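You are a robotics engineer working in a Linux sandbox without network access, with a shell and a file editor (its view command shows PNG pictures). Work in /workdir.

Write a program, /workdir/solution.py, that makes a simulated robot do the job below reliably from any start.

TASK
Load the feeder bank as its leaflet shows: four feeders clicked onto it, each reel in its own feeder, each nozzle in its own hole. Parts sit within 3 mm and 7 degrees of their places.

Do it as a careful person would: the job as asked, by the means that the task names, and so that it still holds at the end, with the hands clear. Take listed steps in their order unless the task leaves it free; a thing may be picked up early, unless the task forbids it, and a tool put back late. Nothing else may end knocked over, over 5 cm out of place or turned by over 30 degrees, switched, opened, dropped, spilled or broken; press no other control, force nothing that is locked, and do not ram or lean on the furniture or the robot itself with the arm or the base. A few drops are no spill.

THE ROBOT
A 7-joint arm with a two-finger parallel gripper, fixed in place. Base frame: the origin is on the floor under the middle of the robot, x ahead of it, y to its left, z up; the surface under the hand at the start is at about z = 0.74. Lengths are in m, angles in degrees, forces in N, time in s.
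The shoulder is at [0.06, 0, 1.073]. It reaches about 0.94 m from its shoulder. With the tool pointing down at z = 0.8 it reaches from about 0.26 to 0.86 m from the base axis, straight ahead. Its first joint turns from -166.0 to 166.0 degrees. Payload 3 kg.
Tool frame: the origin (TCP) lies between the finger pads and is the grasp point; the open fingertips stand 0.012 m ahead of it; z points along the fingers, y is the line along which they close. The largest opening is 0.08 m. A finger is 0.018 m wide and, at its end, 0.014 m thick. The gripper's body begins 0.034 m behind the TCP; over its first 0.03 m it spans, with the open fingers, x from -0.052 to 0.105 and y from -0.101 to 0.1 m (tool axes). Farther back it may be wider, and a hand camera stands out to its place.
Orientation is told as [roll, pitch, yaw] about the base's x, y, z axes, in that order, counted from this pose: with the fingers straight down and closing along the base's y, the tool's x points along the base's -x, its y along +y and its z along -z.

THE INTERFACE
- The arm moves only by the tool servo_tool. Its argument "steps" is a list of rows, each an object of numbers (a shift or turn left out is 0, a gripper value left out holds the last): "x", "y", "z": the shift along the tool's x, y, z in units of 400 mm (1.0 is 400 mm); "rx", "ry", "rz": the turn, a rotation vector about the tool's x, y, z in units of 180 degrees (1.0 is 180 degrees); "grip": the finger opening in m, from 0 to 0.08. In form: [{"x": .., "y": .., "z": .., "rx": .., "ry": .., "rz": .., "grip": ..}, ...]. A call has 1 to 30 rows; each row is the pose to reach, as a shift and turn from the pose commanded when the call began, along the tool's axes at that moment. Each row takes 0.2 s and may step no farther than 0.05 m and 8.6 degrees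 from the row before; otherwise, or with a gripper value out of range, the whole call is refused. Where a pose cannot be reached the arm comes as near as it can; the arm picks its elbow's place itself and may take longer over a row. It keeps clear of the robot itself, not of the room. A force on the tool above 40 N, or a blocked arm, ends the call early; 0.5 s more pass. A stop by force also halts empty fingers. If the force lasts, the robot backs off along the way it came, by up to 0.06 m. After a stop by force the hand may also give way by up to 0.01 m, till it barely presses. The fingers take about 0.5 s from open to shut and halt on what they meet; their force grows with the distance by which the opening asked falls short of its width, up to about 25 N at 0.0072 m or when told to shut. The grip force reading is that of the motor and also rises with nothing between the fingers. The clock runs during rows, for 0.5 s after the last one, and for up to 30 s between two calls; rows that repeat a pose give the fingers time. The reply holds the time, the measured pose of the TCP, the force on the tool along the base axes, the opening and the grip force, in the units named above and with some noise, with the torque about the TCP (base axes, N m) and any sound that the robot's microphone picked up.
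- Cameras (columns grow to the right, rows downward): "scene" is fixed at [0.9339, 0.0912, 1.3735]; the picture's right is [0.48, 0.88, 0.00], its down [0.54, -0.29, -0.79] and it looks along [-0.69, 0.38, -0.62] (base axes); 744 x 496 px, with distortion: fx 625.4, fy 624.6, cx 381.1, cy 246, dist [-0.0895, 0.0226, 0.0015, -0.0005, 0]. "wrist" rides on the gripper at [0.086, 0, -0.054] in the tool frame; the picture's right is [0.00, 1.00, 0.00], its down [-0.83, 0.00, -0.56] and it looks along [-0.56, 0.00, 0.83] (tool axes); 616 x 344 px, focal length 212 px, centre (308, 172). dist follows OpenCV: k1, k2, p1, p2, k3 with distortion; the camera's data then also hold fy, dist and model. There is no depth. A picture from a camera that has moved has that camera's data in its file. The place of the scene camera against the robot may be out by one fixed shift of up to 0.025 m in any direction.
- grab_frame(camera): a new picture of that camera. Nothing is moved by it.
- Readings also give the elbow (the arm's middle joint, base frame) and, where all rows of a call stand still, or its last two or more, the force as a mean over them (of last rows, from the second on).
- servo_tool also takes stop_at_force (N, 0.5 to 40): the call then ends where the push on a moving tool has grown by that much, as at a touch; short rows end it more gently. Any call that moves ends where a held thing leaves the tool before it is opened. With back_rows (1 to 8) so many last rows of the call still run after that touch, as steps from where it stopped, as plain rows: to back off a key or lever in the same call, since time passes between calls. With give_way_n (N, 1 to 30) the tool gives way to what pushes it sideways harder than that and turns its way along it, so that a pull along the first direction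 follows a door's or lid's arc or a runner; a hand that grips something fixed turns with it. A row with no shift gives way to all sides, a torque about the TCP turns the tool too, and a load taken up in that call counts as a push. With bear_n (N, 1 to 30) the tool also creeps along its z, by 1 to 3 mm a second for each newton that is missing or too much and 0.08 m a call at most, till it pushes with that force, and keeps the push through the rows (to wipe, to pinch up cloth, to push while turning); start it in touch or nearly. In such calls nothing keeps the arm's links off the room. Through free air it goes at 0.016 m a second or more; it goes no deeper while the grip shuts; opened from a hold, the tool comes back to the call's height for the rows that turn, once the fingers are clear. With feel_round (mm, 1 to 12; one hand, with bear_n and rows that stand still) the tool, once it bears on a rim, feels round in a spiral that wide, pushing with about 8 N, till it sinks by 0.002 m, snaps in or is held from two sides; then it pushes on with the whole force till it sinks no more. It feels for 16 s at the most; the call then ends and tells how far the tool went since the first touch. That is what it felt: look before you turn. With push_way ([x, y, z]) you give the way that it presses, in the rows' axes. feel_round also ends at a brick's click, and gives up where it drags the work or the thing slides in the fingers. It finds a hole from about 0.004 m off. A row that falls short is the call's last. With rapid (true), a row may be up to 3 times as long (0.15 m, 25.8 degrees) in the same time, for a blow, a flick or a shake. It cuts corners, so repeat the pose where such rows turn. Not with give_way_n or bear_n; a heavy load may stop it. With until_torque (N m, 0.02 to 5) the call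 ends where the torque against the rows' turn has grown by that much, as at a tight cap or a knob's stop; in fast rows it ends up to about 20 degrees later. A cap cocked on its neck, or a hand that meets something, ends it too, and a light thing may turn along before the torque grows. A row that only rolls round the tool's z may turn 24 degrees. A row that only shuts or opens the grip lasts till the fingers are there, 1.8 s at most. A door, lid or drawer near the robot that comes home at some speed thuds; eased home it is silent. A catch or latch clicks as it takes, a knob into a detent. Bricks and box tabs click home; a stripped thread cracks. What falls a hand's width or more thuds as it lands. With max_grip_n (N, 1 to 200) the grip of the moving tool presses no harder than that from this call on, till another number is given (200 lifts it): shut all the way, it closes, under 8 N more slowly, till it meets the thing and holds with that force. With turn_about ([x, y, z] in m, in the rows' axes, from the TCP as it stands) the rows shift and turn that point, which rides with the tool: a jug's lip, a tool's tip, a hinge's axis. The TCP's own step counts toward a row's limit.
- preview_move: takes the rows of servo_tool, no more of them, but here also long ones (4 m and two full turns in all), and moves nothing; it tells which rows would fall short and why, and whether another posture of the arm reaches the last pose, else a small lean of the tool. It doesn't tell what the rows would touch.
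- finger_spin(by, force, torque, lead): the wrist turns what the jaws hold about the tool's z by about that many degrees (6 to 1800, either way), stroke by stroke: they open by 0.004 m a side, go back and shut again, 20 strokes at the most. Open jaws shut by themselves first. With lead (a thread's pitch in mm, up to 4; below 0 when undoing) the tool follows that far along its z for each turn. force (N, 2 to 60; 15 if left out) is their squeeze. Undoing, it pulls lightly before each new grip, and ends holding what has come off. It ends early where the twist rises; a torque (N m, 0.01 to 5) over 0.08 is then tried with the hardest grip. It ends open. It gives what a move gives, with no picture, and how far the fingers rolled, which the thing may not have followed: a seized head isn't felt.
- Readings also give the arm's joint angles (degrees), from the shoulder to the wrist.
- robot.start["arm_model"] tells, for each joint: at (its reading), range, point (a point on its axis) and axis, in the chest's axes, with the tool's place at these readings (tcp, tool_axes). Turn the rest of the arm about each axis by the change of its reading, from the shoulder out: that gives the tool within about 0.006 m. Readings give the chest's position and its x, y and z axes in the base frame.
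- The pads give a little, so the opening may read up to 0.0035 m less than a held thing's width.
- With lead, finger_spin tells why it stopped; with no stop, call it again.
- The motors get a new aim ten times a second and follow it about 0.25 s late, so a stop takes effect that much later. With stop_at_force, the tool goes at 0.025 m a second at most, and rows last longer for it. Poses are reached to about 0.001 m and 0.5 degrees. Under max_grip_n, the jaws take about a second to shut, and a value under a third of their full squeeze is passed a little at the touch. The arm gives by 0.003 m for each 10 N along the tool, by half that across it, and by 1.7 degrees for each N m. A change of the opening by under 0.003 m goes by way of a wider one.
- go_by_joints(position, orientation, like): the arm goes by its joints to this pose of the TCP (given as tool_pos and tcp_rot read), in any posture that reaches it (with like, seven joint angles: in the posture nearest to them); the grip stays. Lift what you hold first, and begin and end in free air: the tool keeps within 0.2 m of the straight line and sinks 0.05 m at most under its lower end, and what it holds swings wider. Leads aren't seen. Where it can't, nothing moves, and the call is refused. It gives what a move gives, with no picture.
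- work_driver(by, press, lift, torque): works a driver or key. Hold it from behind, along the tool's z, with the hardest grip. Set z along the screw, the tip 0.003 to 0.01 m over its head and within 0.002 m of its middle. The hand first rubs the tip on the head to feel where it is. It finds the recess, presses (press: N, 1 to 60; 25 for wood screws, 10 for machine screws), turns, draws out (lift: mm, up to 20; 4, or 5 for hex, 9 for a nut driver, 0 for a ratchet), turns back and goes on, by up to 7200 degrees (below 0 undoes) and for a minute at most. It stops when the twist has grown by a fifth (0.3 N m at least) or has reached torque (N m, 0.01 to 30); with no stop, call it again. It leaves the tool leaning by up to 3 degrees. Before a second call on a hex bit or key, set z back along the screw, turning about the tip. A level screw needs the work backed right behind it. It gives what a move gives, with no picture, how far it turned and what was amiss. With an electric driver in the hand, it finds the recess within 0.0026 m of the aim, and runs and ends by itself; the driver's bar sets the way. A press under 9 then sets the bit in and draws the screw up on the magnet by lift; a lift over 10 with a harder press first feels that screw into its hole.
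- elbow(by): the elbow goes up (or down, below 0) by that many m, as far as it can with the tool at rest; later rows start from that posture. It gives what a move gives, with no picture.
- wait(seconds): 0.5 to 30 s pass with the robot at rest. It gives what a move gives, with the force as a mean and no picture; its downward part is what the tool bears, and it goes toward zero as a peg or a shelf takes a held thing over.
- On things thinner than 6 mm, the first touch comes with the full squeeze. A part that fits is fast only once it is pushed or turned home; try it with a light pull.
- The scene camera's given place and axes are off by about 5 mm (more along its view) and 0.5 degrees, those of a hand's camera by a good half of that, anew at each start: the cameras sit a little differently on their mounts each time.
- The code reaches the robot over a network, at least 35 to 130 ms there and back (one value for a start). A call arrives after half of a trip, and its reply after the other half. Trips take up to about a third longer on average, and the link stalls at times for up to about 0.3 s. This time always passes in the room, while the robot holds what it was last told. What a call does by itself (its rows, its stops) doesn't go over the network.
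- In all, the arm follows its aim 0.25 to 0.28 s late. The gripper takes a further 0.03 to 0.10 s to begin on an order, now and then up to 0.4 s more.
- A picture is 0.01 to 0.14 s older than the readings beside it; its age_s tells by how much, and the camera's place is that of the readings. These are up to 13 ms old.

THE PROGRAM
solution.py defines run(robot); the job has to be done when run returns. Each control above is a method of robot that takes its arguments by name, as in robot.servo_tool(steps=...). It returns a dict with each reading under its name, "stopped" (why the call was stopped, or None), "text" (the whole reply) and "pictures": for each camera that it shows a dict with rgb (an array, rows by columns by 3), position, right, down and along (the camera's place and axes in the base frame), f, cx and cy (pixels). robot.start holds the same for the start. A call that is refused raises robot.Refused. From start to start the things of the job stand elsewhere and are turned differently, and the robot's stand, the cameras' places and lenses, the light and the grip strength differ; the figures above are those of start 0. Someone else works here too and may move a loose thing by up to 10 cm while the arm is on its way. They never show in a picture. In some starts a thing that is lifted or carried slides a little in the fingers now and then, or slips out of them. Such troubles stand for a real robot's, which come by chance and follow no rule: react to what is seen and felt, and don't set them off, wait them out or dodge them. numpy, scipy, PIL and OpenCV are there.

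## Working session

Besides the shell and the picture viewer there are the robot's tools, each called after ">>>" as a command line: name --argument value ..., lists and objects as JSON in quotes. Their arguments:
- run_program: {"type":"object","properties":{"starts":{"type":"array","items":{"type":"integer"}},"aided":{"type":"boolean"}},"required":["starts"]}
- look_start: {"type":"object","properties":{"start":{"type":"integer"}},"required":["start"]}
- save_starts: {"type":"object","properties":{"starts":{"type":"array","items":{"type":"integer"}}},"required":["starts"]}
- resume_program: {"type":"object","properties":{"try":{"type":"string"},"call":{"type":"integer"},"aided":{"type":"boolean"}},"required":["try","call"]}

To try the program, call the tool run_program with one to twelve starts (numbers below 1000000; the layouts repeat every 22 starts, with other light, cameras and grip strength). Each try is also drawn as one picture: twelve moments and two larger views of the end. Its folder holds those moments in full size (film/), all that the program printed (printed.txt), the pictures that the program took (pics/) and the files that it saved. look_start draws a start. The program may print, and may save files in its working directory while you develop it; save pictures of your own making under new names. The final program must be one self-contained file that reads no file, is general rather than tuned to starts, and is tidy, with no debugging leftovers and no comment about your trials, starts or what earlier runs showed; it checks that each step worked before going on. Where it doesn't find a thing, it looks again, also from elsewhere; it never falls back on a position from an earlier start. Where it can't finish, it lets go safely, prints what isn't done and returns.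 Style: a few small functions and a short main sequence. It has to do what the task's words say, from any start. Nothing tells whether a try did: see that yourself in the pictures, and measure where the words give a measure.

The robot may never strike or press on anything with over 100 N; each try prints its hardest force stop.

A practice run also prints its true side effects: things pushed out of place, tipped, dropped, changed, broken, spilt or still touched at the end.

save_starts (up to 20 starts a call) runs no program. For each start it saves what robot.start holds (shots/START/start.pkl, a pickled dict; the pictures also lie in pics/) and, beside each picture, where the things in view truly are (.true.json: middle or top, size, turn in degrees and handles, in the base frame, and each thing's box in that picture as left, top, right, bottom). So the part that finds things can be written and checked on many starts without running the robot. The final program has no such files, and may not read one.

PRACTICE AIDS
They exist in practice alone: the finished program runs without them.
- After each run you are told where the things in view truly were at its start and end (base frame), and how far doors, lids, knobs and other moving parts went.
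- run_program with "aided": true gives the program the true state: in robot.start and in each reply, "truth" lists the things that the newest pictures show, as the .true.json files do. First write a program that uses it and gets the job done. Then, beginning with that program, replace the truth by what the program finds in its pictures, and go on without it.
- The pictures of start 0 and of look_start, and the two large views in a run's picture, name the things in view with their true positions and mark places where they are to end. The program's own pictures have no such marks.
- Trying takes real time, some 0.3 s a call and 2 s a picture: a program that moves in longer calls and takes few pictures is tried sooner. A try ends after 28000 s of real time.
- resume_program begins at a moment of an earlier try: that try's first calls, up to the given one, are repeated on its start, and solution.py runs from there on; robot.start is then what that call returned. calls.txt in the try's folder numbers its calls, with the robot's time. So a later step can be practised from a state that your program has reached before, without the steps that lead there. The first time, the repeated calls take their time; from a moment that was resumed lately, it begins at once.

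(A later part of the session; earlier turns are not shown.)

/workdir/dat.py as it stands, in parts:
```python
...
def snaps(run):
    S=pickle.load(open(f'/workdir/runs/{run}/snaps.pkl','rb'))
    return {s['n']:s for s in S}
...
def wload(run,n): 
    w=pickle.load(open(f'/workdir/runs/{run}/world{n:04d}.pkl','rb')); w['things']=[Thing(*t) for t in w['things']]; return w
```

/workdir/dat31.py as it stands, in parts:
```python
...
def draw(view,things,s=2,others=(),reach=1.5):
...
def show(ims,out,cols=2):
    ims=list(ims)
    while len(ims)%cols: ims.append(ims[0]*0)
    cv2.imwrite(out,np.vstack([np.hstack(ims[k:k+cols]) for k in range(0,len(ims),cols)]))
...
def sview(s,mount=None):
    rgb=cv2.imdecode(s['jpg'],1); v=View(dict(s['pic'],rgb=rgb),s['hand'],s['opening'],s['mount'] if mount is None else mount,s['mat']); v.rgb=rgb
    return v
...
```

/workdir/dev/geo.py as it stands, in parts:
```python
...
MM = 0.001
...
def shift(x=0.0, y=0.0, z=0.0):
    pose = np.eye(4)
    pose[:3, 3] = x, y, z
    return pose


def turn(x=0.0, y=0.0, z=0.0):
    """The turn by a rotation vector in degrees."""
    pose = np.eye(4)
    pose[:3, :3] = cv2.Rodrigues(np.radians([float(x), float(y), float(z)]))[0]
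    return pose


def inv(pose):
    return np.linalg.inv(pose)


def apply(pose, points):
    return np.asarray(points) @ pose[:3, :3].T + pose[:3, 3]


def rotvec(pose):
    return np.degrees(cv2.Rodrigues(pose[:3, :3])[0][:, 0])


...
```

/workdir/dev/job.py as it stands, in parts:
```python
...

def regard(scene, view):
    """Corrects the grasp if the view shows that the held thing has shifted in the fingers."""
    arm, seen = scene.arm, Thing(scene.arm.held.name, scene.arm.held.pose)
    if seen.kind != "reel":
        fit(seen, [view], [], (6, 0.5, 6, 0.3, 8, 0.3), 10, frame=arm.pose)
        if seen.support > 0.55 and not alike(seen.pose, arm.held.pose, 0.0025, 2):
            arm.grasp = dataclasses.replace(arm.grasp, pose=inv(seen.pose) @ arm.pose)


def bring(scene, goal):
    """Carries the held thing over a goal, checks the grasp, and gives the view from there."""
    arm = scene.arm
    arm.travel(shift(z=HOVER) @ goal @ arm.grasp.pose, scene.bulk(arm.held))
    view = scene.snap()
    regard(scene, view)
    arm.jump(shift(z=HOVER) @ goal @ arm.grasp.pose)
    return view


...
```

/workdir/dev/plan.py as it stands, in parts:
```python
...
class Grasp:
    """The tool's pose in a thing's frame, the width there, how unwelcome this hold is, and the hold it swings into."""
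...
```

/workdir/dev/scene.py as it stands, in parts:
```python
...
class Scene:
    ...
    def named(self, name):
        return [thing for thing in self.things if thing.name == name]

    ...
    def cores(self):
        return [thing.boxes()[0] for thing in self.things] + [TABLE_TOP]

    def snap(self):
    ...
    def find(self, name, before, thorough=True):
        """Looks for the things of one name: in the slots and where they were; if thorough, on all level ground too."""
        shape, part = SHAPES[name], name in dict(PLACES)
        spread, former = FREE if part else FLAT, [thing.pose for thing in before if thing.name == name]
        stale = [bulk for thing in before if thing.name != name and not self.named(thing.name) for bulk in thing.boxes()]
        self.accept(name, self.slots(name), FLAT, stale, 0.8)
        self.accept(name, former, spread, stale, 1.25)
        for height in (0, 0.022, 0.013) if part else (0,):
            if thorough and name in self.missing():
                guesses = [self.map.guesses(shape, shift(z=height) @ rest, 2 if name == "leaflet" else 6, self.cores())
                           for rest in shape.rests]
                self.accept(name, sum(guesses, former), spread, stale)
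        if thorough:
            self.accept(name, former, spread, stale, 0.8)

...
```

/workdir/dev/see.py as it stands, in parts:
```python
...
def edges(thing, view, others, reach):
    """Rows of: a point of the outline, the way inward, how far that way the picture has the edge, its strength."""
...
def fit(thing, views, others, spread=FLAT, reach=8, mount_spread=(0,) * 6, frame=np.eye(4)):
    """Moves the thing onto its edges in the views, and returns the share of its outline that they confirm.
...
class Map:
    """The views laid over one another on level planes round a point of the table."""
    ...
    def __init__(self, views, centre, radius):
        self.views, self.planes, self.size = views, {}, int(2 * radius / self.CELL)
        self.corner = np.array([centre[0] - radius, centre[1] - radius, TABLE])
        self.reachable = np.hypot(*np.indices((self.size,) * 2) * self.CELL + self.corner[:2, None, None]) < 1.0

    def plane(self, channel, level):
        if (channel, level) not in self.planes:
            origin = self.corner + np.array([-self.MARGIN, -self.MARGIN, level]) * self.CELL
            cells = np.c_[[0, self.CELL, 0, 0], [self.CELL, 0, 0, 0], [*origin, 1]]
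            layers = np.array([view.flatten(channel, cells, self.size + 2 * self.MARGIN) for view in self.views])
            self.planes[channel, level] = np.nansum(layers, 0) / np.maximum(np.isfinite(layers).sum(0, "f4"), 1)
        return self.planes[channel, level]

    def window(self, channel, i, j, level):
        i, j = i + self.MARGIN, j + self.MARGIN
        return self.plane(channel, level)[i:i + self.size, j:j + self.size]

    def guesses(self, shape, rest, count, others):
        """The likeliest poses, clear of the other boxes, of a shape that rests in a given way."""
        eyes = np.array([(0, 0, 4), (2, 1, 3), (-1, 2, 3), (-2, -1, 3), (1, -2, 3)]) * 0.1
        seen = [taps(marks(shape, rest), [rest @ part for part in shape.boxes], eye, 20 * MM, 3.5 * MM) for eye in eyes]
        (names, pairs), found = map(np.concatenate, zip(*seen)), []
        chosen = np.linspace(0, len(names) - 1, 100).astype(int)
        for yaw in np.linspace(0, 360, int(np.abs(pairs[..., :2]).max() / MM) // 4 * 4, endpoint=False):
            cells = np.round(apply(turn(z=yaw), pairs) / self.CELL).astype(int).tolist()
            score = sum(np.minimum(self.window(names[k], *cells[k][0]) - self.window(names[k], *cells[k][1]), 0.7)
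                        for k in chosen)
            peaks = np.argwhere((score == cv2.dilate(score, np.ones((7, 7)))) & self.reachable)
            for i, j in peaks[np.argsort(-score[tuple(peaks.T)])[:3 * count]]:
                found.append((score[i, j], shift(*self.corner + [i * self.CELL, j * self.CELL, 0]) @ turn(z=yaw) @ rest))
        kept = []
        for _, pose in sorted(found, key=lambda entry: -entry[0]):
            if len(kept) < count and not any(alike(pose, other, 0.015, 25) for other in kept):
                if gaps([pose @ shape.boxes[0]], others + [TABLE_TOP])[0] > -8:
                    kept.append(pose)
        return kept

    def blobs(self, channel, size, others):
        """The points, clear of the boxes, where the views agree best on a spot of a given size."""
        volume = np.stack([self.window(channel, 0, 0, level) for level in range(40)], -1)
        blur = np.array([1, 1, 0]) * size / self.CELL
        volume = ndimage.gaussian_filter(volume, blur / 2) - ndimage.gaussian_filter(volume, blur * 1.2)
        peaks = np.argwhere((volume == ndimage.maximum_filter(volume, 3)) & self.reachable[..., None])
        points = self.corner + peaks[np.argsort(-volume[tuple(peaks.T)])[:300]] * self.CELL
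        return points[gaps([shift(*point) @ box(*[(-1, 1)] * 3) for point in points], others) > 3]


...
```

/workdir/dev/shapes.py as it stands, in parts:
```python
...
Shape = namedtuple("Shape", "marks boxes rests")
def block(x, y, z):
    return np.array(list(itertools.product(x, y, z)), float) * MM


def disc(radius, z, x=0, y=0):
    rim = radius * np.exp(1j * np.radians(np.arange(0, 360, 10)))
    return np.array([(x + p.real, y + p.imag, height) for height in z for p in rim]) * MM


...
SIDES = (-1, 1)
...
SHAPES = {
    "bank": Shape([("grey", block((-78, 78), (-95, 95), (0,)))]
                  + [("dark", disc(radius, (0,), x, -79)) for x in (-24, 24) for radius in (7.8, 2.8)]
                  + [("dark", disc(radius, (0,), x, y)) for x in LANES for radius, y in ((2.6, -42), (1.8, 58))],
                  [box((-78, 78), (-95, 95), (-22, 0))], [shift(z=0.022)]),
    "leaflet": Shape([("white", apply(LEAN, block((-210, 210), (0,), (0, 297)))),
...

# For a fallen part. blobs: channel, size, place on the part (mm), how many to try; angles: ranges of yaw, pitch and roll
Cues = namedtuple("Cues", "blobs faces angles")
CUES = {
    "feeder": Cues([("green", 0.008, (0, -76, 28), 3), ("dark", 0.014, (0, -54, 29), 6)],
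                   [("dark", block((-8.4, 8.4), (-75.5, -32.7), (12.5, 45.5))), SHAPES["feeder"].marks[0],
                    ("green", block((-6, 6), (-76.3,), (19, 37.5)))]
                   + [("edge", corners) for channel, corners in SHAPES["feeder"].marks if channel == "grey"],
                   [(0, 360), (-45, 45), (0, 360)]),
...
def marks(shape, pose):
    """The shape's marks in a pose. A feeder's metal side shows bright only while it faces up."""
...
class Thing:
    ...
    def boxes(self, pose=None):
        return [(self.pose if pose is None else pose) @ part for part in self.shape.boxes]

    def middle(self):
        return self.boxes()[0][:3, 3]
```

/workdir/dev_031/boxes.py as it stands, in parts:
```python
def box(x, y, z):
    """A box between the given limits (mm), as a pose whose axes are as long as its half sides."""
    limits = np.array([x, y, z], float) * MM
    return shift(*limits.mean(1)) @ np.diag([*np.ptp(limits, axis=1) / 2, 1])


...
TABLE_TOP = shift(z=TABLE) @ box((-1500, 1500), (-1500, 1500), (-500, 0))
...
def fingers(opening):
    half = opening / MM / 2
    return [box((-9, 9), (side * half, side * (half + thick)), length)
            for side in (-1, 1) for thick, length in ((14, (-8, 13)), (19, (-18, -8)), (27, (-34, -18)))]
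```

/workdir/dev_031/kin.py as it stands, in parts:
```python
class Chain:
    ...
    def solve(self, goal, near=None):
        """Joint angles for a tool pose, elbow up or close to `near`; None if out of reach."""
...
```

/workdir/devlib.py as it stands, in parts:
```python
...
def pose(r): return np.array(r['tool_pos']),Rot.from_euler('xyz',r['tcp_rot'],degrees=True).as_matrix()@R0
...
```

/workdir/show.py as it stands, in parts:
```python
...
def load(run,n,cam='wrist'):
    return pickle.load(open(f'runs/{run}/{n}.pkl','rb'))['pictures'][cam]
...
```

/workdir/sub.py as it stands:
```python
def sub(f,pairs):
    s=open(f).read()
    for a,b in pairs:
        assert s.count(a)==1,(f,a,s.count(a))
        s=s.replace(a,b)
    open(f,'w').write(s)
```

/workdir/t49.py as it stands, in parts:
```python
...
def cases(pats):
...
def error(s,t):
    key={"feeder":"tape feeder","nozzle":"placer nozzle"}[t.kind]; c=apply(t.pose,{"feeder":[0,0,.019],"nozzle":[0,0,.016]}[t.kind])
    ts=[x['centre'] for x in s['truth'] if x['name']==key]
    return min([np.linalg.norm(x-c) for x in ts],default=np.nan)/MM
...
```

View /workdir/v/a.png

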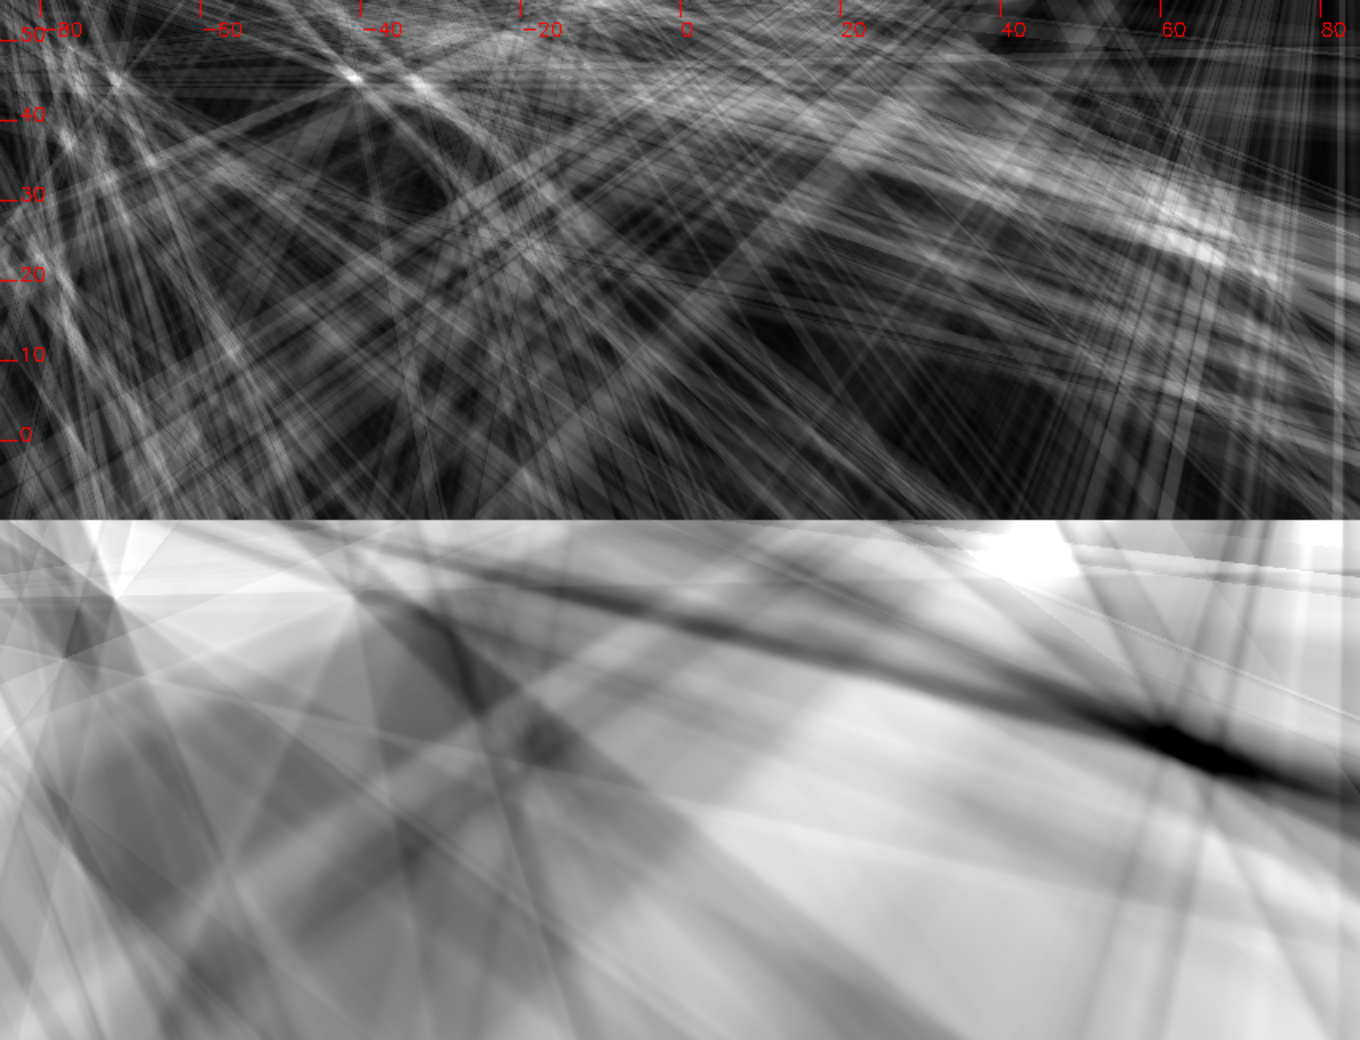

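```bash
cd /workdir && cat > t53.py <<'E'
from t49 import *
F=SHAPES['feeder']
ROLL=[("dark",apply(turn(y=90),disc(3,(-7,7),-27,y))) for y in (-18,61)]
HEAD=[("dark",block((-8.4,8.4),(-75,-32.7),(45.5,)))]
head=[box((-8.5,8.5),(-76,-33),(12,46))]
MODELS={'old':F,'LR':Shape([F.marks[0]]+ROLL,head,[]),'LRW':Shape([F.marks[0]]+ROLL+F.marks[-2:],head,[])}
C=[(run,s,t) for run,s,t in cases(['031_*','039_*','047_*','019_*']) if t.kind=='feeder' and s['opening']<.02][int(sys.argv[1])::2]
out=[]; rng=np.random.default_rng(0)
for run,s,t in C:
    v=sview(s); H=s['hand']; res={}
    for key,shape in MODELS.items():
        rows=[]
        for x,z in [(0,0),(-10,0),(10,0),(0,10),(-10,10),(10,10)]:
            seen=Thing(t.name,H@shift(x*MM,0,z*MM)@inv(H)@t.pose); seen.shape=shape; fit(seen,[v],[],(6,.5,6,.3,8,.3),8,frame=H); seen.shape=F
            rows.append((seen.support,error(s,seen),seen.in_view,np.linalg.norm(seen.middle()-t.middle())/MM))
        res[key]=np.array(rows)
    out.append((run,s['n'],error(s,t),res))
pickle.dump(out,open(f'v/r{sys.argv[1]}.pkl','wb'))
E
python3 t53.py 0 & python3 t53.py 1; wait
cat > t54.py <<'E'
import pickle,numpy as np
np.set_printoptions(precision=2,suppress=True,linewidth=200)
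R=pickle.load(open('v/r0.pkl','rb'))+pickle.load(open('v/r1.pkl','rb')); print(len(R))
for key in R[0][3]:
    E=np.array([(r[2],)+tuple(r[3][key][(r[3][key][:,0]+np.r_[.03,[0]*5]).argmax(),:3])+(r[3][key][r[3][key][:,1]>4,0].max(initial=0),) for r in R])
    print(key,'err pct',np.percentile(E[:,2],[50,80,90,95,100]),'support',np.percentile(E[:,1],[0,5,50]),'margin',np.percentile(E[:,1]-E[:,4],[5,20,50]))
    if key!='old':
      for r,e in zip(R,E):
        if e[2]>2.5 or e[0]>3: print('   ',r[0],r[1],e)
E
python3 t54.py
```

```text
126
old err pct [ 0.93  1.52  2.28  7.6  12.49] support [0.32 0.48 0.63] margin [0.   0.06 0.13]
LR err pct [ 1.67  2.62  6.35  9.01 16.45] support [0.17 0.42 0.62] margin [0.   0.01 0.08]
    031_start52 118 [ 7.3   0.55  0.78 48.    0.55]
    031_start54 53 [ 1.07  0.66  2.66 46.    0.5 ]
    031_start54 121 [ 1.78  0.64  3.33 46.    0.6 ]
    031_start55 107 [ 5.07  0.54  3.18 41.    0.48]
    031_start56 126 [ 1.78  0.7   2.89 45.    0.65]
    031_start57 142 [ 1.26  0.57  2.86 50.    0.51]
    031_start58 121 [ 5.94  0.64  2.11 50.    0.49]
    031_start61 161 [ 1.42  0.66  2.55 46.    0.59]
    031_start61 229 [ 1.01  0.7   3.68 48.    0.54]
    031_start63 128 [ 4.56  0.6   1.45 49.    0.49]
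    039_start75 205 [ 0.25  0.17 12.98  9.    0.17]
    039_start79 99 [ 1.11  0.58 16.18 38.    0.58]
    039_start81 133 [ 0.77  0.68  2.6  48.    0.63]
    047_start79 63 [ 1.49  0.54  6.42 31.    0.54]
    047_start79 254 [14.84  0.46  9.93 46.    0.46]
    047_start79 439 [14.05  0.53 12.03 34.    0.53]
    047_start79 782 [ 3.12  0.58  8.97 50.    0.58]
    019_start44 115 [ 0.96  0.67  3.12 45.    0.53]
    019_start46 231 [ 1.38  0.4   2.8  26.    0.42]
    019_start47 142 [ 0.04  0.6   2.62 41.    0.55]
    019_start48 170 [ 0.81  0.55  2.98 41.    0.53]
    031_start57 103 [ 0.32  0.46  6.29 29.    0.46]
    031_start58 87 [ 5.27  0.53  0.86 49.    0.48]
    031_start59 84 [ 0.81  0.72  3.64 45.    0.67]
    031_start61 196 [ 1.18  0.38  9.02 19.    0.38]
    039_start77 241 [ 4.14  0.63  1.63 44.    0.49]
    039_start79 288 [ 5.19  0.54  6.29 53.    0.54]
    039_start79 464 [ 7.06  0.56  8.96 37.    0.56]
    039_start81 169 [ 3.57  0.49  0.68 32.    0.46]
    047_start76 353 [ 0.57  0.68  6.8  56.    0.68]
    047_start79 216 [17.27  0.41  8.94 46.    0.41]
    047_start79 403 [16.09  0.46  6.9  34.    0.46]
    047_start79 820 [ 0.76  0.65 16.45 40.    0.65]
    019_start46 192 [ 0.72  0.44 13.64 17.    0.44]
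LRW err pct [ 1.7   2.81  5.14  8.71 13.9 ] support [0.37 0.47 0.65] margin [0.   0.01 0.07]
    031_start52 118 [ 7.3   0.64  1.64 51.    0.55]
    031_start53 187 [ 0.85  0.64  8.58 60.    0.64]
    031_start54 121 [ 1.78  0.66  3.19 55.    0.56]
    031_start55 107 [ 5.07  0.61 11.46 63.    0.61]
    031_start56 126 [ 1.78  0.71  2.81 50.    0.63]
    031_start57 62 [ 1.05  0.55  4.23 80.    0.55]
    031_start57 142 [ 1.26  0.6   6.64 70.    0.6 ]
    031_start58 121 [ 5.94  0.66  2.07 69.    0.51]
    031_start60 127 [ 1.39  0.72  7.41 54.    0.72]
    031_start61 161 [ 1.42  0.69  2.58 53.    0.53]
    031_start63 128 [ 4.56  0.57  1.14 60.    0.47]
    039_start75 205 [ 0.25  0.44 13.9  54.    0.44]
    039_start75 276 [ 1.18  0.74  2.51 50.    0.39]
    039_start79 99 [ 1.11  0.58  3.9  99.    0.5 ]
    039_start81 205 [ 0.42  0.7   8.75 78.    0.7 ]
    047_start79 63 [ 1.49  0.56  3.21 89.    0.49]
    047_start79 254 [ 14.84   0.61   3.77 126.     0.55]
    047_start79 439 [ 14.05   0.62   3.3  107.     0.6 ]
    047_start79 782 [ 3.12  0.61  6.15 67.    0.61]
    019_start46 231 [ 1.38  0.61  8.26 67.    0.61]
    019_start47 142 [ 0.04  0.56  2.59 49.    0.51]
    019_start48 170 [ 0.81  0.59  2.75 53.    0.54]
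    031_start57 181 [ 0.67  0.63  3.03 82.    0.64]
    031_start58 87 [ 5.27  0.56  0.32 67.    0.59]
    031_start59 84 [ 0.81  0.71  3.08 57.    0.7 ]
    031_start60 232 [ 1.03  0.55  2.75 62.    0.54]
    031_start61 196 [ 1.18  0.37  8.9  23.    0.37]
    039_start77 241 [ 4.14  0.63  1.59 53.    0.4 ]
    039_start79 288 [  5.19   0.65   3.89 122.     0.59]
    039_start79 464 [  7.06   0.77   2.41 124.     0.69]
    039_start81 169 [ 3.57  0.57  0.79 44.    0.54]
    039_start82 101 [ 1.13  0.68  9.4  56.    0.68]
    047_start76 353 [ 0.57  0.65  6.05 97.    0.65]
    047_start79 216 [ 17.27   0.71   3.21 132.     0.66]
    047_start79 403 [ 16.09   0.7   11.18 108.     0.7 ]
    047_start79 820 [  0.76   0.65   3.32 101.     0.6 ]
    019_start46 192 [ 0.72  0.46  9.25 37.    0.46]
    019_start46 249 [ 1.41  0.65  3.57 81.    0.6 ]
```

```bash
cd /workdir && python3 - <<'E'
s=open('t53.py').read()
a=s.index("MODELS="); b=s.index("\n",a)
s=s[:a]+"""low=head+[box((-9,9),(-75,76),(0,22))]; walls=low+[box((k*7,k*9.5),(-75,76),(0,44)) for k in SIDES]
MODELS={'old':F,'A':Shape(F.marks+ROLL,low,[]),'B':Shape(F.marks[:3]+F.marks[5:]+ROLL,low,[]),'C':Shape(F.marks[:1]*2+F.marks[1:]+ROLL*2,low,[]),'D':Shape(F.marks[:1]*2+F.marks[1:3]+F.marks[5:]+ROLL*2,low,[])}"""+s[b:]
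open('t53.py','w').write(s)
s=open('t54.py').read()
s=s.replace("    if key!='old':\n","    print('   >3mm:',(E[:,2]>3).sum(),' >6mm:',(E[:,2]>6).sum(),' slid:',E[E[:,0]>3,2])\n    if 0:\n")
open('t54.py','w').write(s)
E
python3 t53.py 0 & python3 t53.py 1; wait; python3 t54.py
```

```text
126
old err pct [ 0.93  1.52  2.28  7.6  12.49] support [0.32 0.48 0.63] margin [0.   0.06 0.13]
   >3mm: 12  >6mm: 10  slid: [ 0.44  0.95  3.85  2.34  0.47  0.34 12.49  0.49  0.76  1.93  1.43  0.24  0.74  2.21]
A err pct [ 1.35  1.9   3.24  6.78 11.29] support [0.42 0.49 0.61] margin [0.   0.07 0.18]
   >3mm: 14  >6mm: 7  slid: [ 1.64  0.62  4.02  1.33  1.06  3.55  5.95  0.43  1.37  3.87  2.06  0.56  1.4  11.29]
B err pct [ 1.33  1.83  3.14  3.9  11.32] support [0.51 0.58 0.75] margin [0.   0.09 0.23]
   >3mm: 14  >6mm: 3  slid: [ 1.65  0.6   3.96  1.58  1.02  3.54  6.19  0.45  1.33  3.89  3.57  0.57  1.39 11.32]
C err pct [ 1.33  1.77  2.84  3.85 10.06] support [0.46 0.51 0.66] margin [0.   0.09 0.22]
   >3mm: 11  >6mm: 3  slid: [0.75 0.72 2.85 1.5  3.64 4.08 2.99 0.33 1.55 3.98 2.22 0.56 0.56 1.42]
D err pct [ 1.34  1.77  2.87  4.   17.54] support [0.57 0.61 0.77] margin [0.   0.12 0.26]
   >3mm: 11  >6mm: 2  slid: [0.61 0.7  2.86 1.49 3.65 4.06 4.92 0.37 1.54 3.97 2.28 0.54 0.55 1.31]
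```

```bash
cd /workdir && cat > t55.py <<'E'
from t49 import *
F=SHAPES['feeder']; low=[box((-8.5,8.5),(-76,-33),(12,46)),box((-9,9),(-75,76),(0,22))]
C=[(sview(s),s,t) for run,s,t in cases(['031_*','039_*','047_*','019_*']) if t.kind=='feeder' and s['opening']<.02 and error(s,t)<1.5]
# refine each pose on the old model, then fit each roller alone
for v,s,t in C: fit(t,[v],[],(1,.5,1,.3,1,.3),3,frame=s['hand'])
def resid(marks):
    out=[]
    for v,s,t in C:
        x=Thing('feeder',t.pose); x.shape=Shape(marks,low,[]); r=edges(x,v,[],3*MM)
        if len(r): L=r[:,3:6]@t.pose[:3,:3]; out.append(np.c_[L,r[:,6]/MM,r[:,7]])
    return np.concatenate(out)
for y in (-18,61):
    p=np.array([y,27,3,7.])
    for it in range(3):
        R=resid([("dark",apply(turn(y=90),disc(p[2],(-p[3],p[3]),-p[1],p[0])))]); R=R[R[:,4]>.5]
        A=np.c_[R[:,1],R[:,2],-np.hypot(R[:,1],R[:,2]),-np.abs(R[:,0])]; w=np.ones(len(R))
        for _ in range(5): d=np.linalg.solve(A.T*w@A+np.eye(4),A.T@(w*R[:,3])); w=1/(1+((R[:,3]-A@d)/.5)**2)
        p+=d; print(p,len(R),np.median(np.abs(R[:,3])))
E
python3 t55.py
```

```text
[-17.1   27.58   2.36   9.11] 364 0.7320500656525195
[-16.99  27.79   2.28  10.33] 424 0.562472700164584
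[-17.02  27.8    2.29  11.07] 548 0.6673021509077472
[61.88 27.35  1.92  6.01] 1230 1.2518139666435204
[61.68 27.38  1.82  5.94] 1054 0.30690107173624437
[61.64 27.42  1.79  5.89] 991 0.3065125916107836
```

```bash
cd /workdir && sed -i 's/disc(3,(-7,7),-27,y))) for y in (-18,61)/disc(2,(-6,6),-27.5,y))) for y in (-17.3,61.6)/' t53.py && python3 - <<'E'
s=open('t53.py').read()
a=s.index("MODELS="); b=s.index("\n",a)
s=s[:a]+"""MODELS={'B':Shape(F.marks[:3]+F.marks[5:]+ROLL,low,[]),'C':Shape(F.marks[:1]*2+F.marks[1:]+ROLL*2,low,[]),'D':Shape(F.marks[:1]*2+F.marks[1:3]+F.marks[5:]+ROLL*2,low,[]),'E':Shape(F.marks[:1]+F.marks[5:]+ROLL+HEAD,low,[])}"""+s[b:]
open('t53.py','w').write(s)
E
python3 t53.py 0 & python3 t53.py 1; wait; python3 t54.py
```

```text
126
B err pct [ 0.89  1.45  2.05  2.68 16.54] support [0.51 0.59 0.79] margin [0.04 0.12 0.24]
   >3mm: 4  >6mm: 2  slid: [0.85 0.66 2.76 1.54 3.75 2.7  6.75 0.54 2.26 1.71 0.97 0.46 0.65 1.68]
C err pct [ 0.88  1.43  1.94  2.63 13.59] support [0.49 0.54 0.71] margin [0.   0.12 0.26]
   >3mm: 6  >6mm: 5  slid: [0.79 0.75 0.91 1.46 2.23 2.71 6.75 0.31 2.4  0.27 0.9  0.5  0.66 1.91]
D err pct [ 0.89  1.45  2.03  2.44 16.67] support [0.57 0.62 0.83] margin [0.04 0.14 0.29]
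   >3mm: 3  >6mm: 2  slid: [0.8  0.75 0.9  1.46 2.25 2.74 7.29 0.3  2.36 0.27 0.92 0.5  0.69 1.91]
E err pct [ 0.97  1.82  2.64  4.79 16.53] support [0.43 0.56 0.78] margin [0.   0.04 0.12]
   >3mm: 11  >6mm: 5  slid: [1.59 0.95 3.43 0.91 2.22 2.75 5.88 1.82 2.31 1.52 0.91 0.53 0.65 1.97]
```

```bash
cd /workdir && python3 - <<'E'
from sub import sub
sub('dev/shapes.py',[('''
# For a fallen part.''','''
# A feeder as it shows between the fingers: by marks that do not depend on what lies behind it, the small ones counted twice
LABEL, *SIDE_MARKS = SHAPES["feeder"].marks
ROLLERS = [("dark", apply(turn(y=90), disc(2, (-6, 6), -27.5, y))) for y in (-17.3, 61.6)]
SHAPES["held feeder"] = Shape(2 * [LABEL, *ROLLERS] + [mark for mark in SIDE_MARKS if mark[0] != "grey"],
                              [SHAPES["feeder"].boxes[1], box((-9, 9), (-75, 76), (0, 22))], [])

# For a fallen part.'''),
('(12.5, 45.5))), SHAPES["feeder"].marks[0],','(12.5, 45.5))), LABEL,'),
('for channel, corners in SHAPES["feeder"].marks if channel == "grey"]','for channel, corners in SIDE_MARKS if channel == "grey"]')])
s=open('dev/job.py').read()
a=s.index('def regard'); b=s.index('def bring')
s=s[:a]+'''def regard(arm, view):
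    """Corrects the grasp if the view shows that a feeder, held by its sides, has slid in the fingers."""
    if arm.held.kind == "feeder" and arm.opening < 0.025:
        kept = fit(Thing("held feeder", arm.held.pose), [view], [], (0.6, 0.5, 0.6, 0.3, 0.6, 0.3), 3, frame=arm.pose)
        slid = [Thing("held feeder", arm.pose @ shift(x, 0, z) @ inv(arm.grasp.pose))
                for x in (0, -0.01, 0.01) for z in (0, 0.01)]
        best = max(slid, key=lambda seen: fit(seen, [view], [], (6, 0.5, 6, 0.3, 8, 0.3), frame=arm.pose))
        if best.support > max(kept + 0.08, 0.55):
            arm.grasp = dataclasses.replace(arm.grasp, pose=inv(best.pose) @ arm.pose)


'''+s[b:]
s=s.replace("regard(scene, view)","regard(arm, view)")
open('dev/job.py','w').write(s)
E
cat > t56.py <<'E'
from t49 import *
import types
for run,s,t in [c for c in cases(['031_*','039_*','047_*','019_*']) if c[2].kind=='feeder' and c[1]['opening']<.02][int(sys.argv[1])::2]:
    v=sview(s); H=s['hand']; arm=types.SimpleNamespace(held=t,opening=s['opening'],pose=H,grasp=Grasp(inv(t.pose)@H,.018,0)); g=arm.grasp; e0=error(s,t); P=t.pose
    regard(arm,v); t.pose=H@inv(arm.grasp.pose); e1=error(s,t)
    if g is not arm.grasp or e0>2.5: print(run,s['n'],f'{e0:.1f} -> {e1:.1f}',np.round(rotvec(inv(P)@t.pose)[0],1))
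E
python3 t56.py 0 > v/a.txt & python3 t56.py 1; wait; cat v/a.txt
```

```text
031_start58 87 5.3 -> 0.4 2.6
039_start77 241 4.1 -> 2.5 5.6
039_start79 288 5.2 -> 0.3 -1.8
039_start79 464 7.1 -> 0.9 -2.3
039_start81 169 3.6 -> 0.5 -2.4
047_start79 216 17.3 -> 0.7 0.1
047_start79 403 16.1 -> 1.9 -0.3
019_start44 252 2.8 -> 2.8 0.0
031_start52 118 7.3 -> 0.7 2.8
031_start55 107 5.1 -> 0.7 4.1
031_start55 175 2.2 -> 1.2 1.5
031_start58 121 5.9 -> 0.9 2.6
031_start63 128 4.6 -> 1.6 3.1
047_start79 254 14.8 -> 2.2 5.0
047_start79 439 14.1 -> 14.1 0.0
047_start79 782 3.1 -> 7.3 5.0
019_start46 231 1.4 -> 16.7 6.4
```

```bash
cd /workdir && cat > t51.py <<'E'
from t49 import *
import types
want=[a.split(':') for a in sys.argv[1:]]; ims=[]
for pat,n in want:
  for run,s,t in cases([pat]):
    if s['n']==int(n):
        v=sview(s); H=s['hand']; arm=types.SimpleNamespace(held=t,opening=s['opening'],pose=H,grasp=Grasp(inv(t.pose)@H,.018,0)); regard(arm,v)
        a,b=Thing('held feeder',t.pose),Thing('held feeder',H@inv(arm.grasp.pose))
        for x in (a,b): ims.append(draw(v,[x],2)[:,400:850]); print(n,fit(x,[v],[],(.6,.5,.6,.3,.6,.3),3,frame=H),x.in_view)
        print([x for x in s['truth'] if x['name']=='tape feeder' and x['centre'][2]>.8])
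show(ims,'v/a.png',4)
E
python3 t51.py 019_start46:231 047_start79:782 | cut -c1-250; awk '$1>=760 && $1<=800' runs/047_start79/log.txt | cut -c1-150
```

```text
231 0.45714181697264583 96
231 0.6012067162875263 90
[{'name': 'tape feeder', 'centre': [0.362, 0.493, 0.831], 'size': [0.018, 0.152, 0.054], 'yaw': 178.0, 'tilt': 0, 'foot_top_z': [0.804, 0.858]}]
782 0.27766035890697355 148
782 0.5406786493982214 133
[{'name': 'tape feeder', 'centre': [0.425, 0.437, 0.828], 'size': [0.018, 0.152, 0.054], 'yaw': -168.0, 'tilt': 4, 'foot_top_z': [0.796, 0.861]}]
 765 1370.0    fit feeder  0.64/256 [-0.8 -0.1 0.0] [0.0 -0.0 0.8] TRUE[-0.2 -0.8 0.3] yaw1.0 tilt0
 782 1387.9    fit feeder hand 0.20/104 [0.0 -1.5 4.4] [-1.1 0.0 0.1] TRUE[-0.2 2.8 -7.0] yaw-168.0 tilt4
 783 1389.0    fit bank  0.45/47 [-0.2 1.8 -0.1] [-0.0 0.0 0.2] TRUE[0.2 -2.1 0.2] yaw-168.0 tilt0
 788 1393.2    . go_by [428.1 422.7 814.2] F [-0.5 -2.4 5.2] w 0.018 []  
 790 1395.8    . servo [427.7 423.1 805.5] F [-0.3 -0.2 -1.3] w 0.018 [] touch6 
 798 1402.5    fit feeder  0.66/253 [0.2 -0.4 0.1] [0.0 -0.0 0.2] TRUE[0.4 0.1 1.0] yaw-168.0 tilt1
 798 1402.5 MOUNT feeder cost 2.3 w18 g[0 -5 45] lean 0/0 to [319 416 762] cpu649
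```

View /workdir/v/a.png

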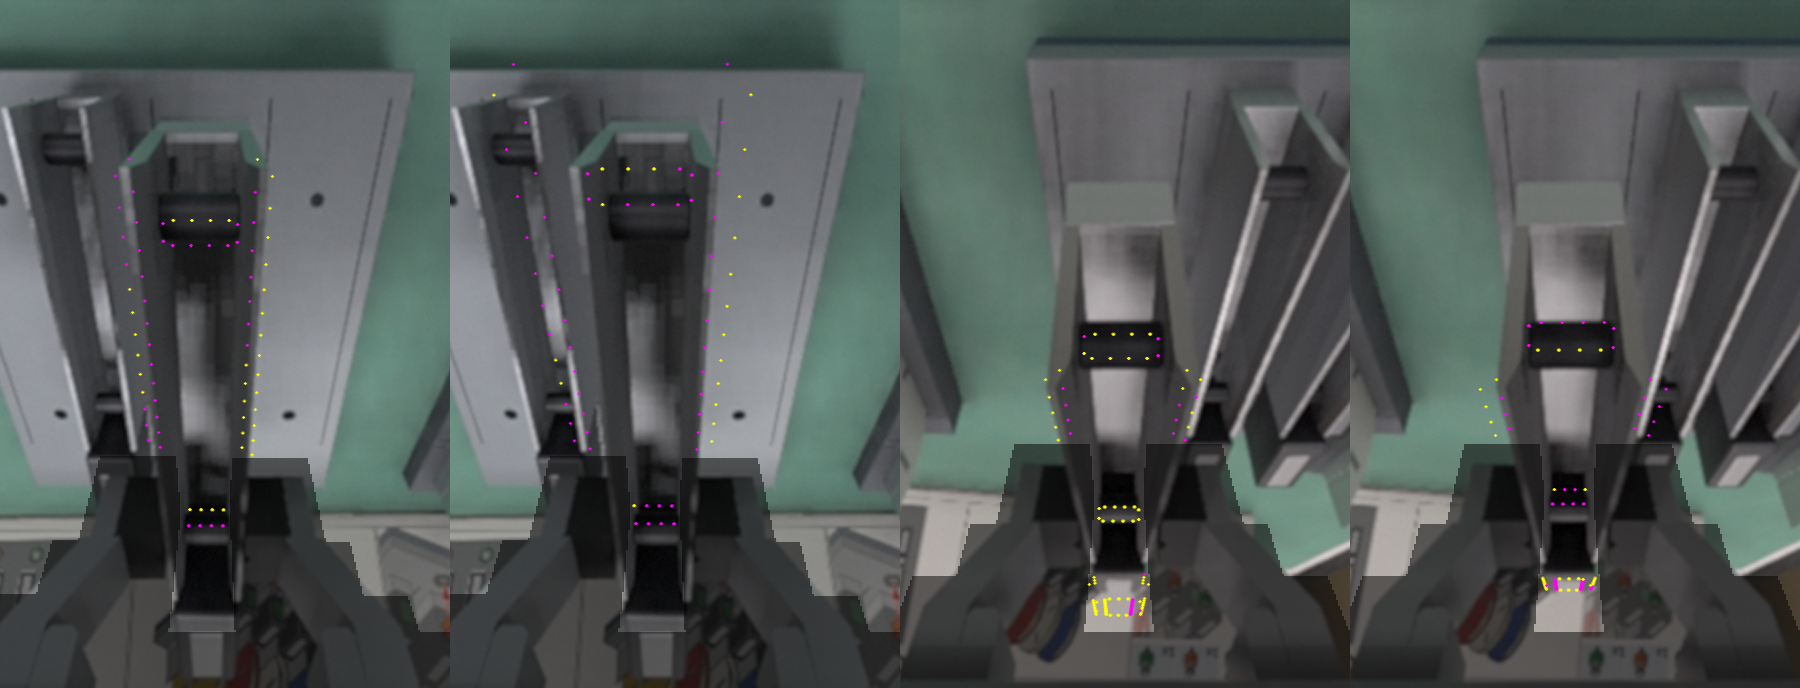

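```bash
cd /workdir && cat > t56.py <<'E'
from t49 import *
import types
C=[(run,s,t,sview(s)) for run,s,t in cases(['031_*','039_*','047_*','019_*']) if t.kind=='feeder' and s['opening']<.02]
for r,z,ys in eval(sys.argv[1]):
  ROLLERS=[("dark", apply(turn(y=90), disc(r, (-6, 6), -z, y))) for y in ys]
  SHAPES["held feeder"]=SHAPES["held feeder"]._replace(marks=2*[LABEL,*ROLLERS]+[m for m in SIDE_MARKS if m[0]!='grey']); out=[]
  for run,s,t in [c[:3] for c in C]:
    t=Thing(t.name,t.pose); v=sview(s); H=s['hand']; arm=types.SimpleNamespace(held=t,opening=s['opening'],pose=H,grasp=Grasp(inv(t.pose)@H,.018,0)); g=arm.grasp; e0=error(s,t); P=t.pose
    regard(arm,v); t.pose=H@inv(arm.grasp.pose); e1=error(s,t)
    if g is not arm.grasp or e0>2.5: out.append(f'{e0:.1f}>{e1:.1f}')
  print(r,z,ys,*out,flush=True)
E
python3 t56.py "[(2.5,27.5,(-17.3,61.6)),(3,27.7,(-17.5,61.5))]" > v/a.txt & python3 t56.py "[(2.8,28,(-17.5,61.3)),(3,28.3,(-17.5,61.2))]"; wait; cat v/a.txt
```

```text
2.8 28 (-17.5, 61.3) 7.3>1.1 5.1>0.9 2.2>1.6 0.7>1.2 1.1>4.3 1.3>8.8 5.3>0.7 5.9>2.3 1.0>1.5 4.6>1.5 0.3>1.1 4.1>2.1 5.2>3.6 7.1>1.9 3.6>3.6 1.2>2.0 17.3>1.2 14.8>2.7 16.1>1.0 14.1>14.1 3.1>7.3 2.8>2.8 1.4>17.5
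3 28.3 (-17.5, 61.2) 7.3>1.0 5.1>0.8 2.2>1.6 1.1>4.8 5.3>1.1 5.9>1.6 4.6>1.7 4.1>2.0 1.1>4.7 5.2>4.9 7.1>2.2 3.6>0.2 1.5>4.2 17.3>1.1 14.8>0.8 16.1>1.4 14.1>14.1 0.8>2.7 3.1>3.1 2.8>2.8 1.4>18.3 1.4>6.2
2.5 27.5 (-17.3, 61.6) 7.3>0.6 5.1>0.7 2.2>1.3 5.3>0.4 5.9>0.6 4.6>1.8 4.1>2.1 5.2>0.7 7.1>1.5 3.6>0.3 1.2>1.9 17.3>0.3 14.8>2.5 16.1>1.2 14.1>14.1 3.1>3.1 2.8>2.8 1.4>17.0
3 27.7 (-17.5, 61.5) 7.3>1.2 5.1>0.7 2.2>1.6 0.7>1.7 1.1>4.4 5.3>0.7 5.9>2.0 1.0>1.7 4.6>1.7 0.3>1.3 4.1>1.8 5.2>4.5 0.6>0.9 7.1>2.2 3.6>0.2 1.2>2.0 17.3>1.1 14.8>0.7 16.1>1.2 14.1>4.1 3.1>6.2 2.8>2.8 1.4>5.3 1.4>4.1 0.7>1.3
```

```bash
cd /workdir && python3 - <<'E'
from sub import sub
sub('dev/shapes.py',[("disc(2, (-6, 6), -27.5, y)","disc(2.5, (-6, 6), -27.5, y)")])
sub('dev/job.py',[('''        best = max(slid, key=lambda seen: fit(seen, [view], [], (6, 0.5, 6, 0.3, 8, 0.3), frame=arm.pose))
        if best.support > max(kept + 0.08, 0.55):
            arm.grasp = dataclasses.replace(arm.grasp, pose=inv(best.pose) @ arm.pose)
''','''        scores = [fit(seen, [view], [], (6, 0.5, 6, 0.3, 8, 0.3), frame=arm.pose)
                  - 7 * np.linalg.norm((seen.pose - arm.held.pose)[:3, 3]) for seen in slid]
        if max(scores) > max(kept + 0.05, 0.52):
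            arm.grasp = dataclasses.replace(arm.grasp, pose=inv(slid[np.argmax(scores)].pose) @ arm.pose)
''')])
E
python3 t56.py "[(2.5,27.5,(-17.3,61.6))]" > v/a.txt & python3 t56.py "[(2.7,27.5,(-17.3,61.6))]"; wait; cat v/a.txt
```

```text
2.7 27.5 (-17.3, 61.6) 7.3>1.2 5.1>0.7 2.2>1.4 0.7>1.4 1.0>0.8 5.3>0.5 5.9>2.6 1.0>1.4 4.6>1.4 0.8>0.6 4.1>2.0 5.2>3.3 7.1>1.8 3.6>0.2 1.2>1.9 1.2>0.8 17.3>0.9 14.8>14.8 16.1>1.0 14.1>14.1 3.1>3.1 2.8>2.8 1.1>1.3
2.5 27.5 (-17.3, 61.6) 7.3>0.6 5.1>0.7 2.2>1.3 5.3>0.4 5.9>0.6 1.8>1.7 0.7>0.9 4.6>1.8 4.1>2.1 5.2>3.1 7.1>1.5 3.6>0.3 1.2>1.7 1.2>0.7 17.3>0.3 14.8>3.5 16.1>1.2 14.1>14.1 3.1>3.1 2.8>2.8
```

```bash
cd /workdir && python3 - <<'E'
from sub import sub
sub('dev/scene.py',[('''        return [thing.boxes()[0] for thing in self.things] + [TABLE_TOP]
''','''        return [thing.boxes()[0] for thing in self.things] + [card.boxes()[1] for card in self.named("leaflet")] + [TABLE_TOP]
'''),
('''                guesses = [self.map.guesses(shape, shift(z=height) @ rest, 2 if name == "leaflet" else 6, self.cores())
                           for rest in shape.rests]
''','''                guesses = [self.map.guesses(shape, shift(z=height) @ rest, 6, self.cores(), part) for rest in shape.rests]
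''')])
sub('dev/see.py',[('''        self.reachable = np.hypot(*np.indices((self.size,) * 2) * self.CELL + self.corner[:2, None, None]) < 1.0
''','''        self.reachable = np.hypot(*np.indices((self.size,) * 2) * self.CELL + self.corner[:2, None, None]) < 1.0
        mat = cv2.erode((self.plane("mat", 0) > 0.5).astype("u1"), np.ones((3, 3)))
        if mat.any():
            cv2.fillConvexPoly(mat, cv2.convexHull(cv2.findNonZero(mat)), 1)
        self.over_mat = self.reachable & (mat[self.MARGIN:-self.MARGIN, self.MARGIN:-self.MARGIN] > 0)
'''),
('def guesses(self, shape, rest, count, others):','def guesses(self, shape, rest, count, others, over_mat=False):'),
('np.ones((7, 7)))) & self.reachable)','np.ones((7, 7)))) & (self.over_mat if over_mat else self.reachable))'),
('3)) & self.reachable[..., None])','3)) & self.over_mat[..., None])')])
E
cat > t57.py <<'E'
from dat import *
ims=[]
for run in sys.argv[1:]:
    S=snaps(run); ws=sorted(glob.glob(f'runs/{run}/world*.pkl')); n=int(ws[0][-8:-4]); w=wload(run,n)
    ks=[k for k in S if k<=n]; first=[i for i,k in enumerate(ks) if S[k]['things']]
    ring=[S[k] for k in ks[:first[0]]][-6:]; mount=[s for k,s in S.items() if k>n][0]['mount']
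    bank=[t for t in w['things'] if t.name=='bank'][0]; m=Map([sview(s,mount) for s in ring],bank.pose[:2,3],.46)
    g=np.clip(m.window('light',0,0,0)*50+200,0,255).astype('u1'); im=cv2.cvtColor(g,cv2.COLOR_GRAY2BGR); im[~m.over_mat,:2]//=3; ims.append(im)
    bad=[t.name for t in w['things'] if t.name in CUES and not m.over_mat[tuple(((t.pose[:2,3]-m.corner[:2])/m.CELL).astype(int))]]
    if bad: print(run,bad)
show(ims,'v/a.png',5)
E
python3 t57.py $(cd runs; ls -d 019_start4[4-9] 019_start5[01] 031_start5[2-9] 031_start6*)
```

```text
031_start52 ['feeder']
```

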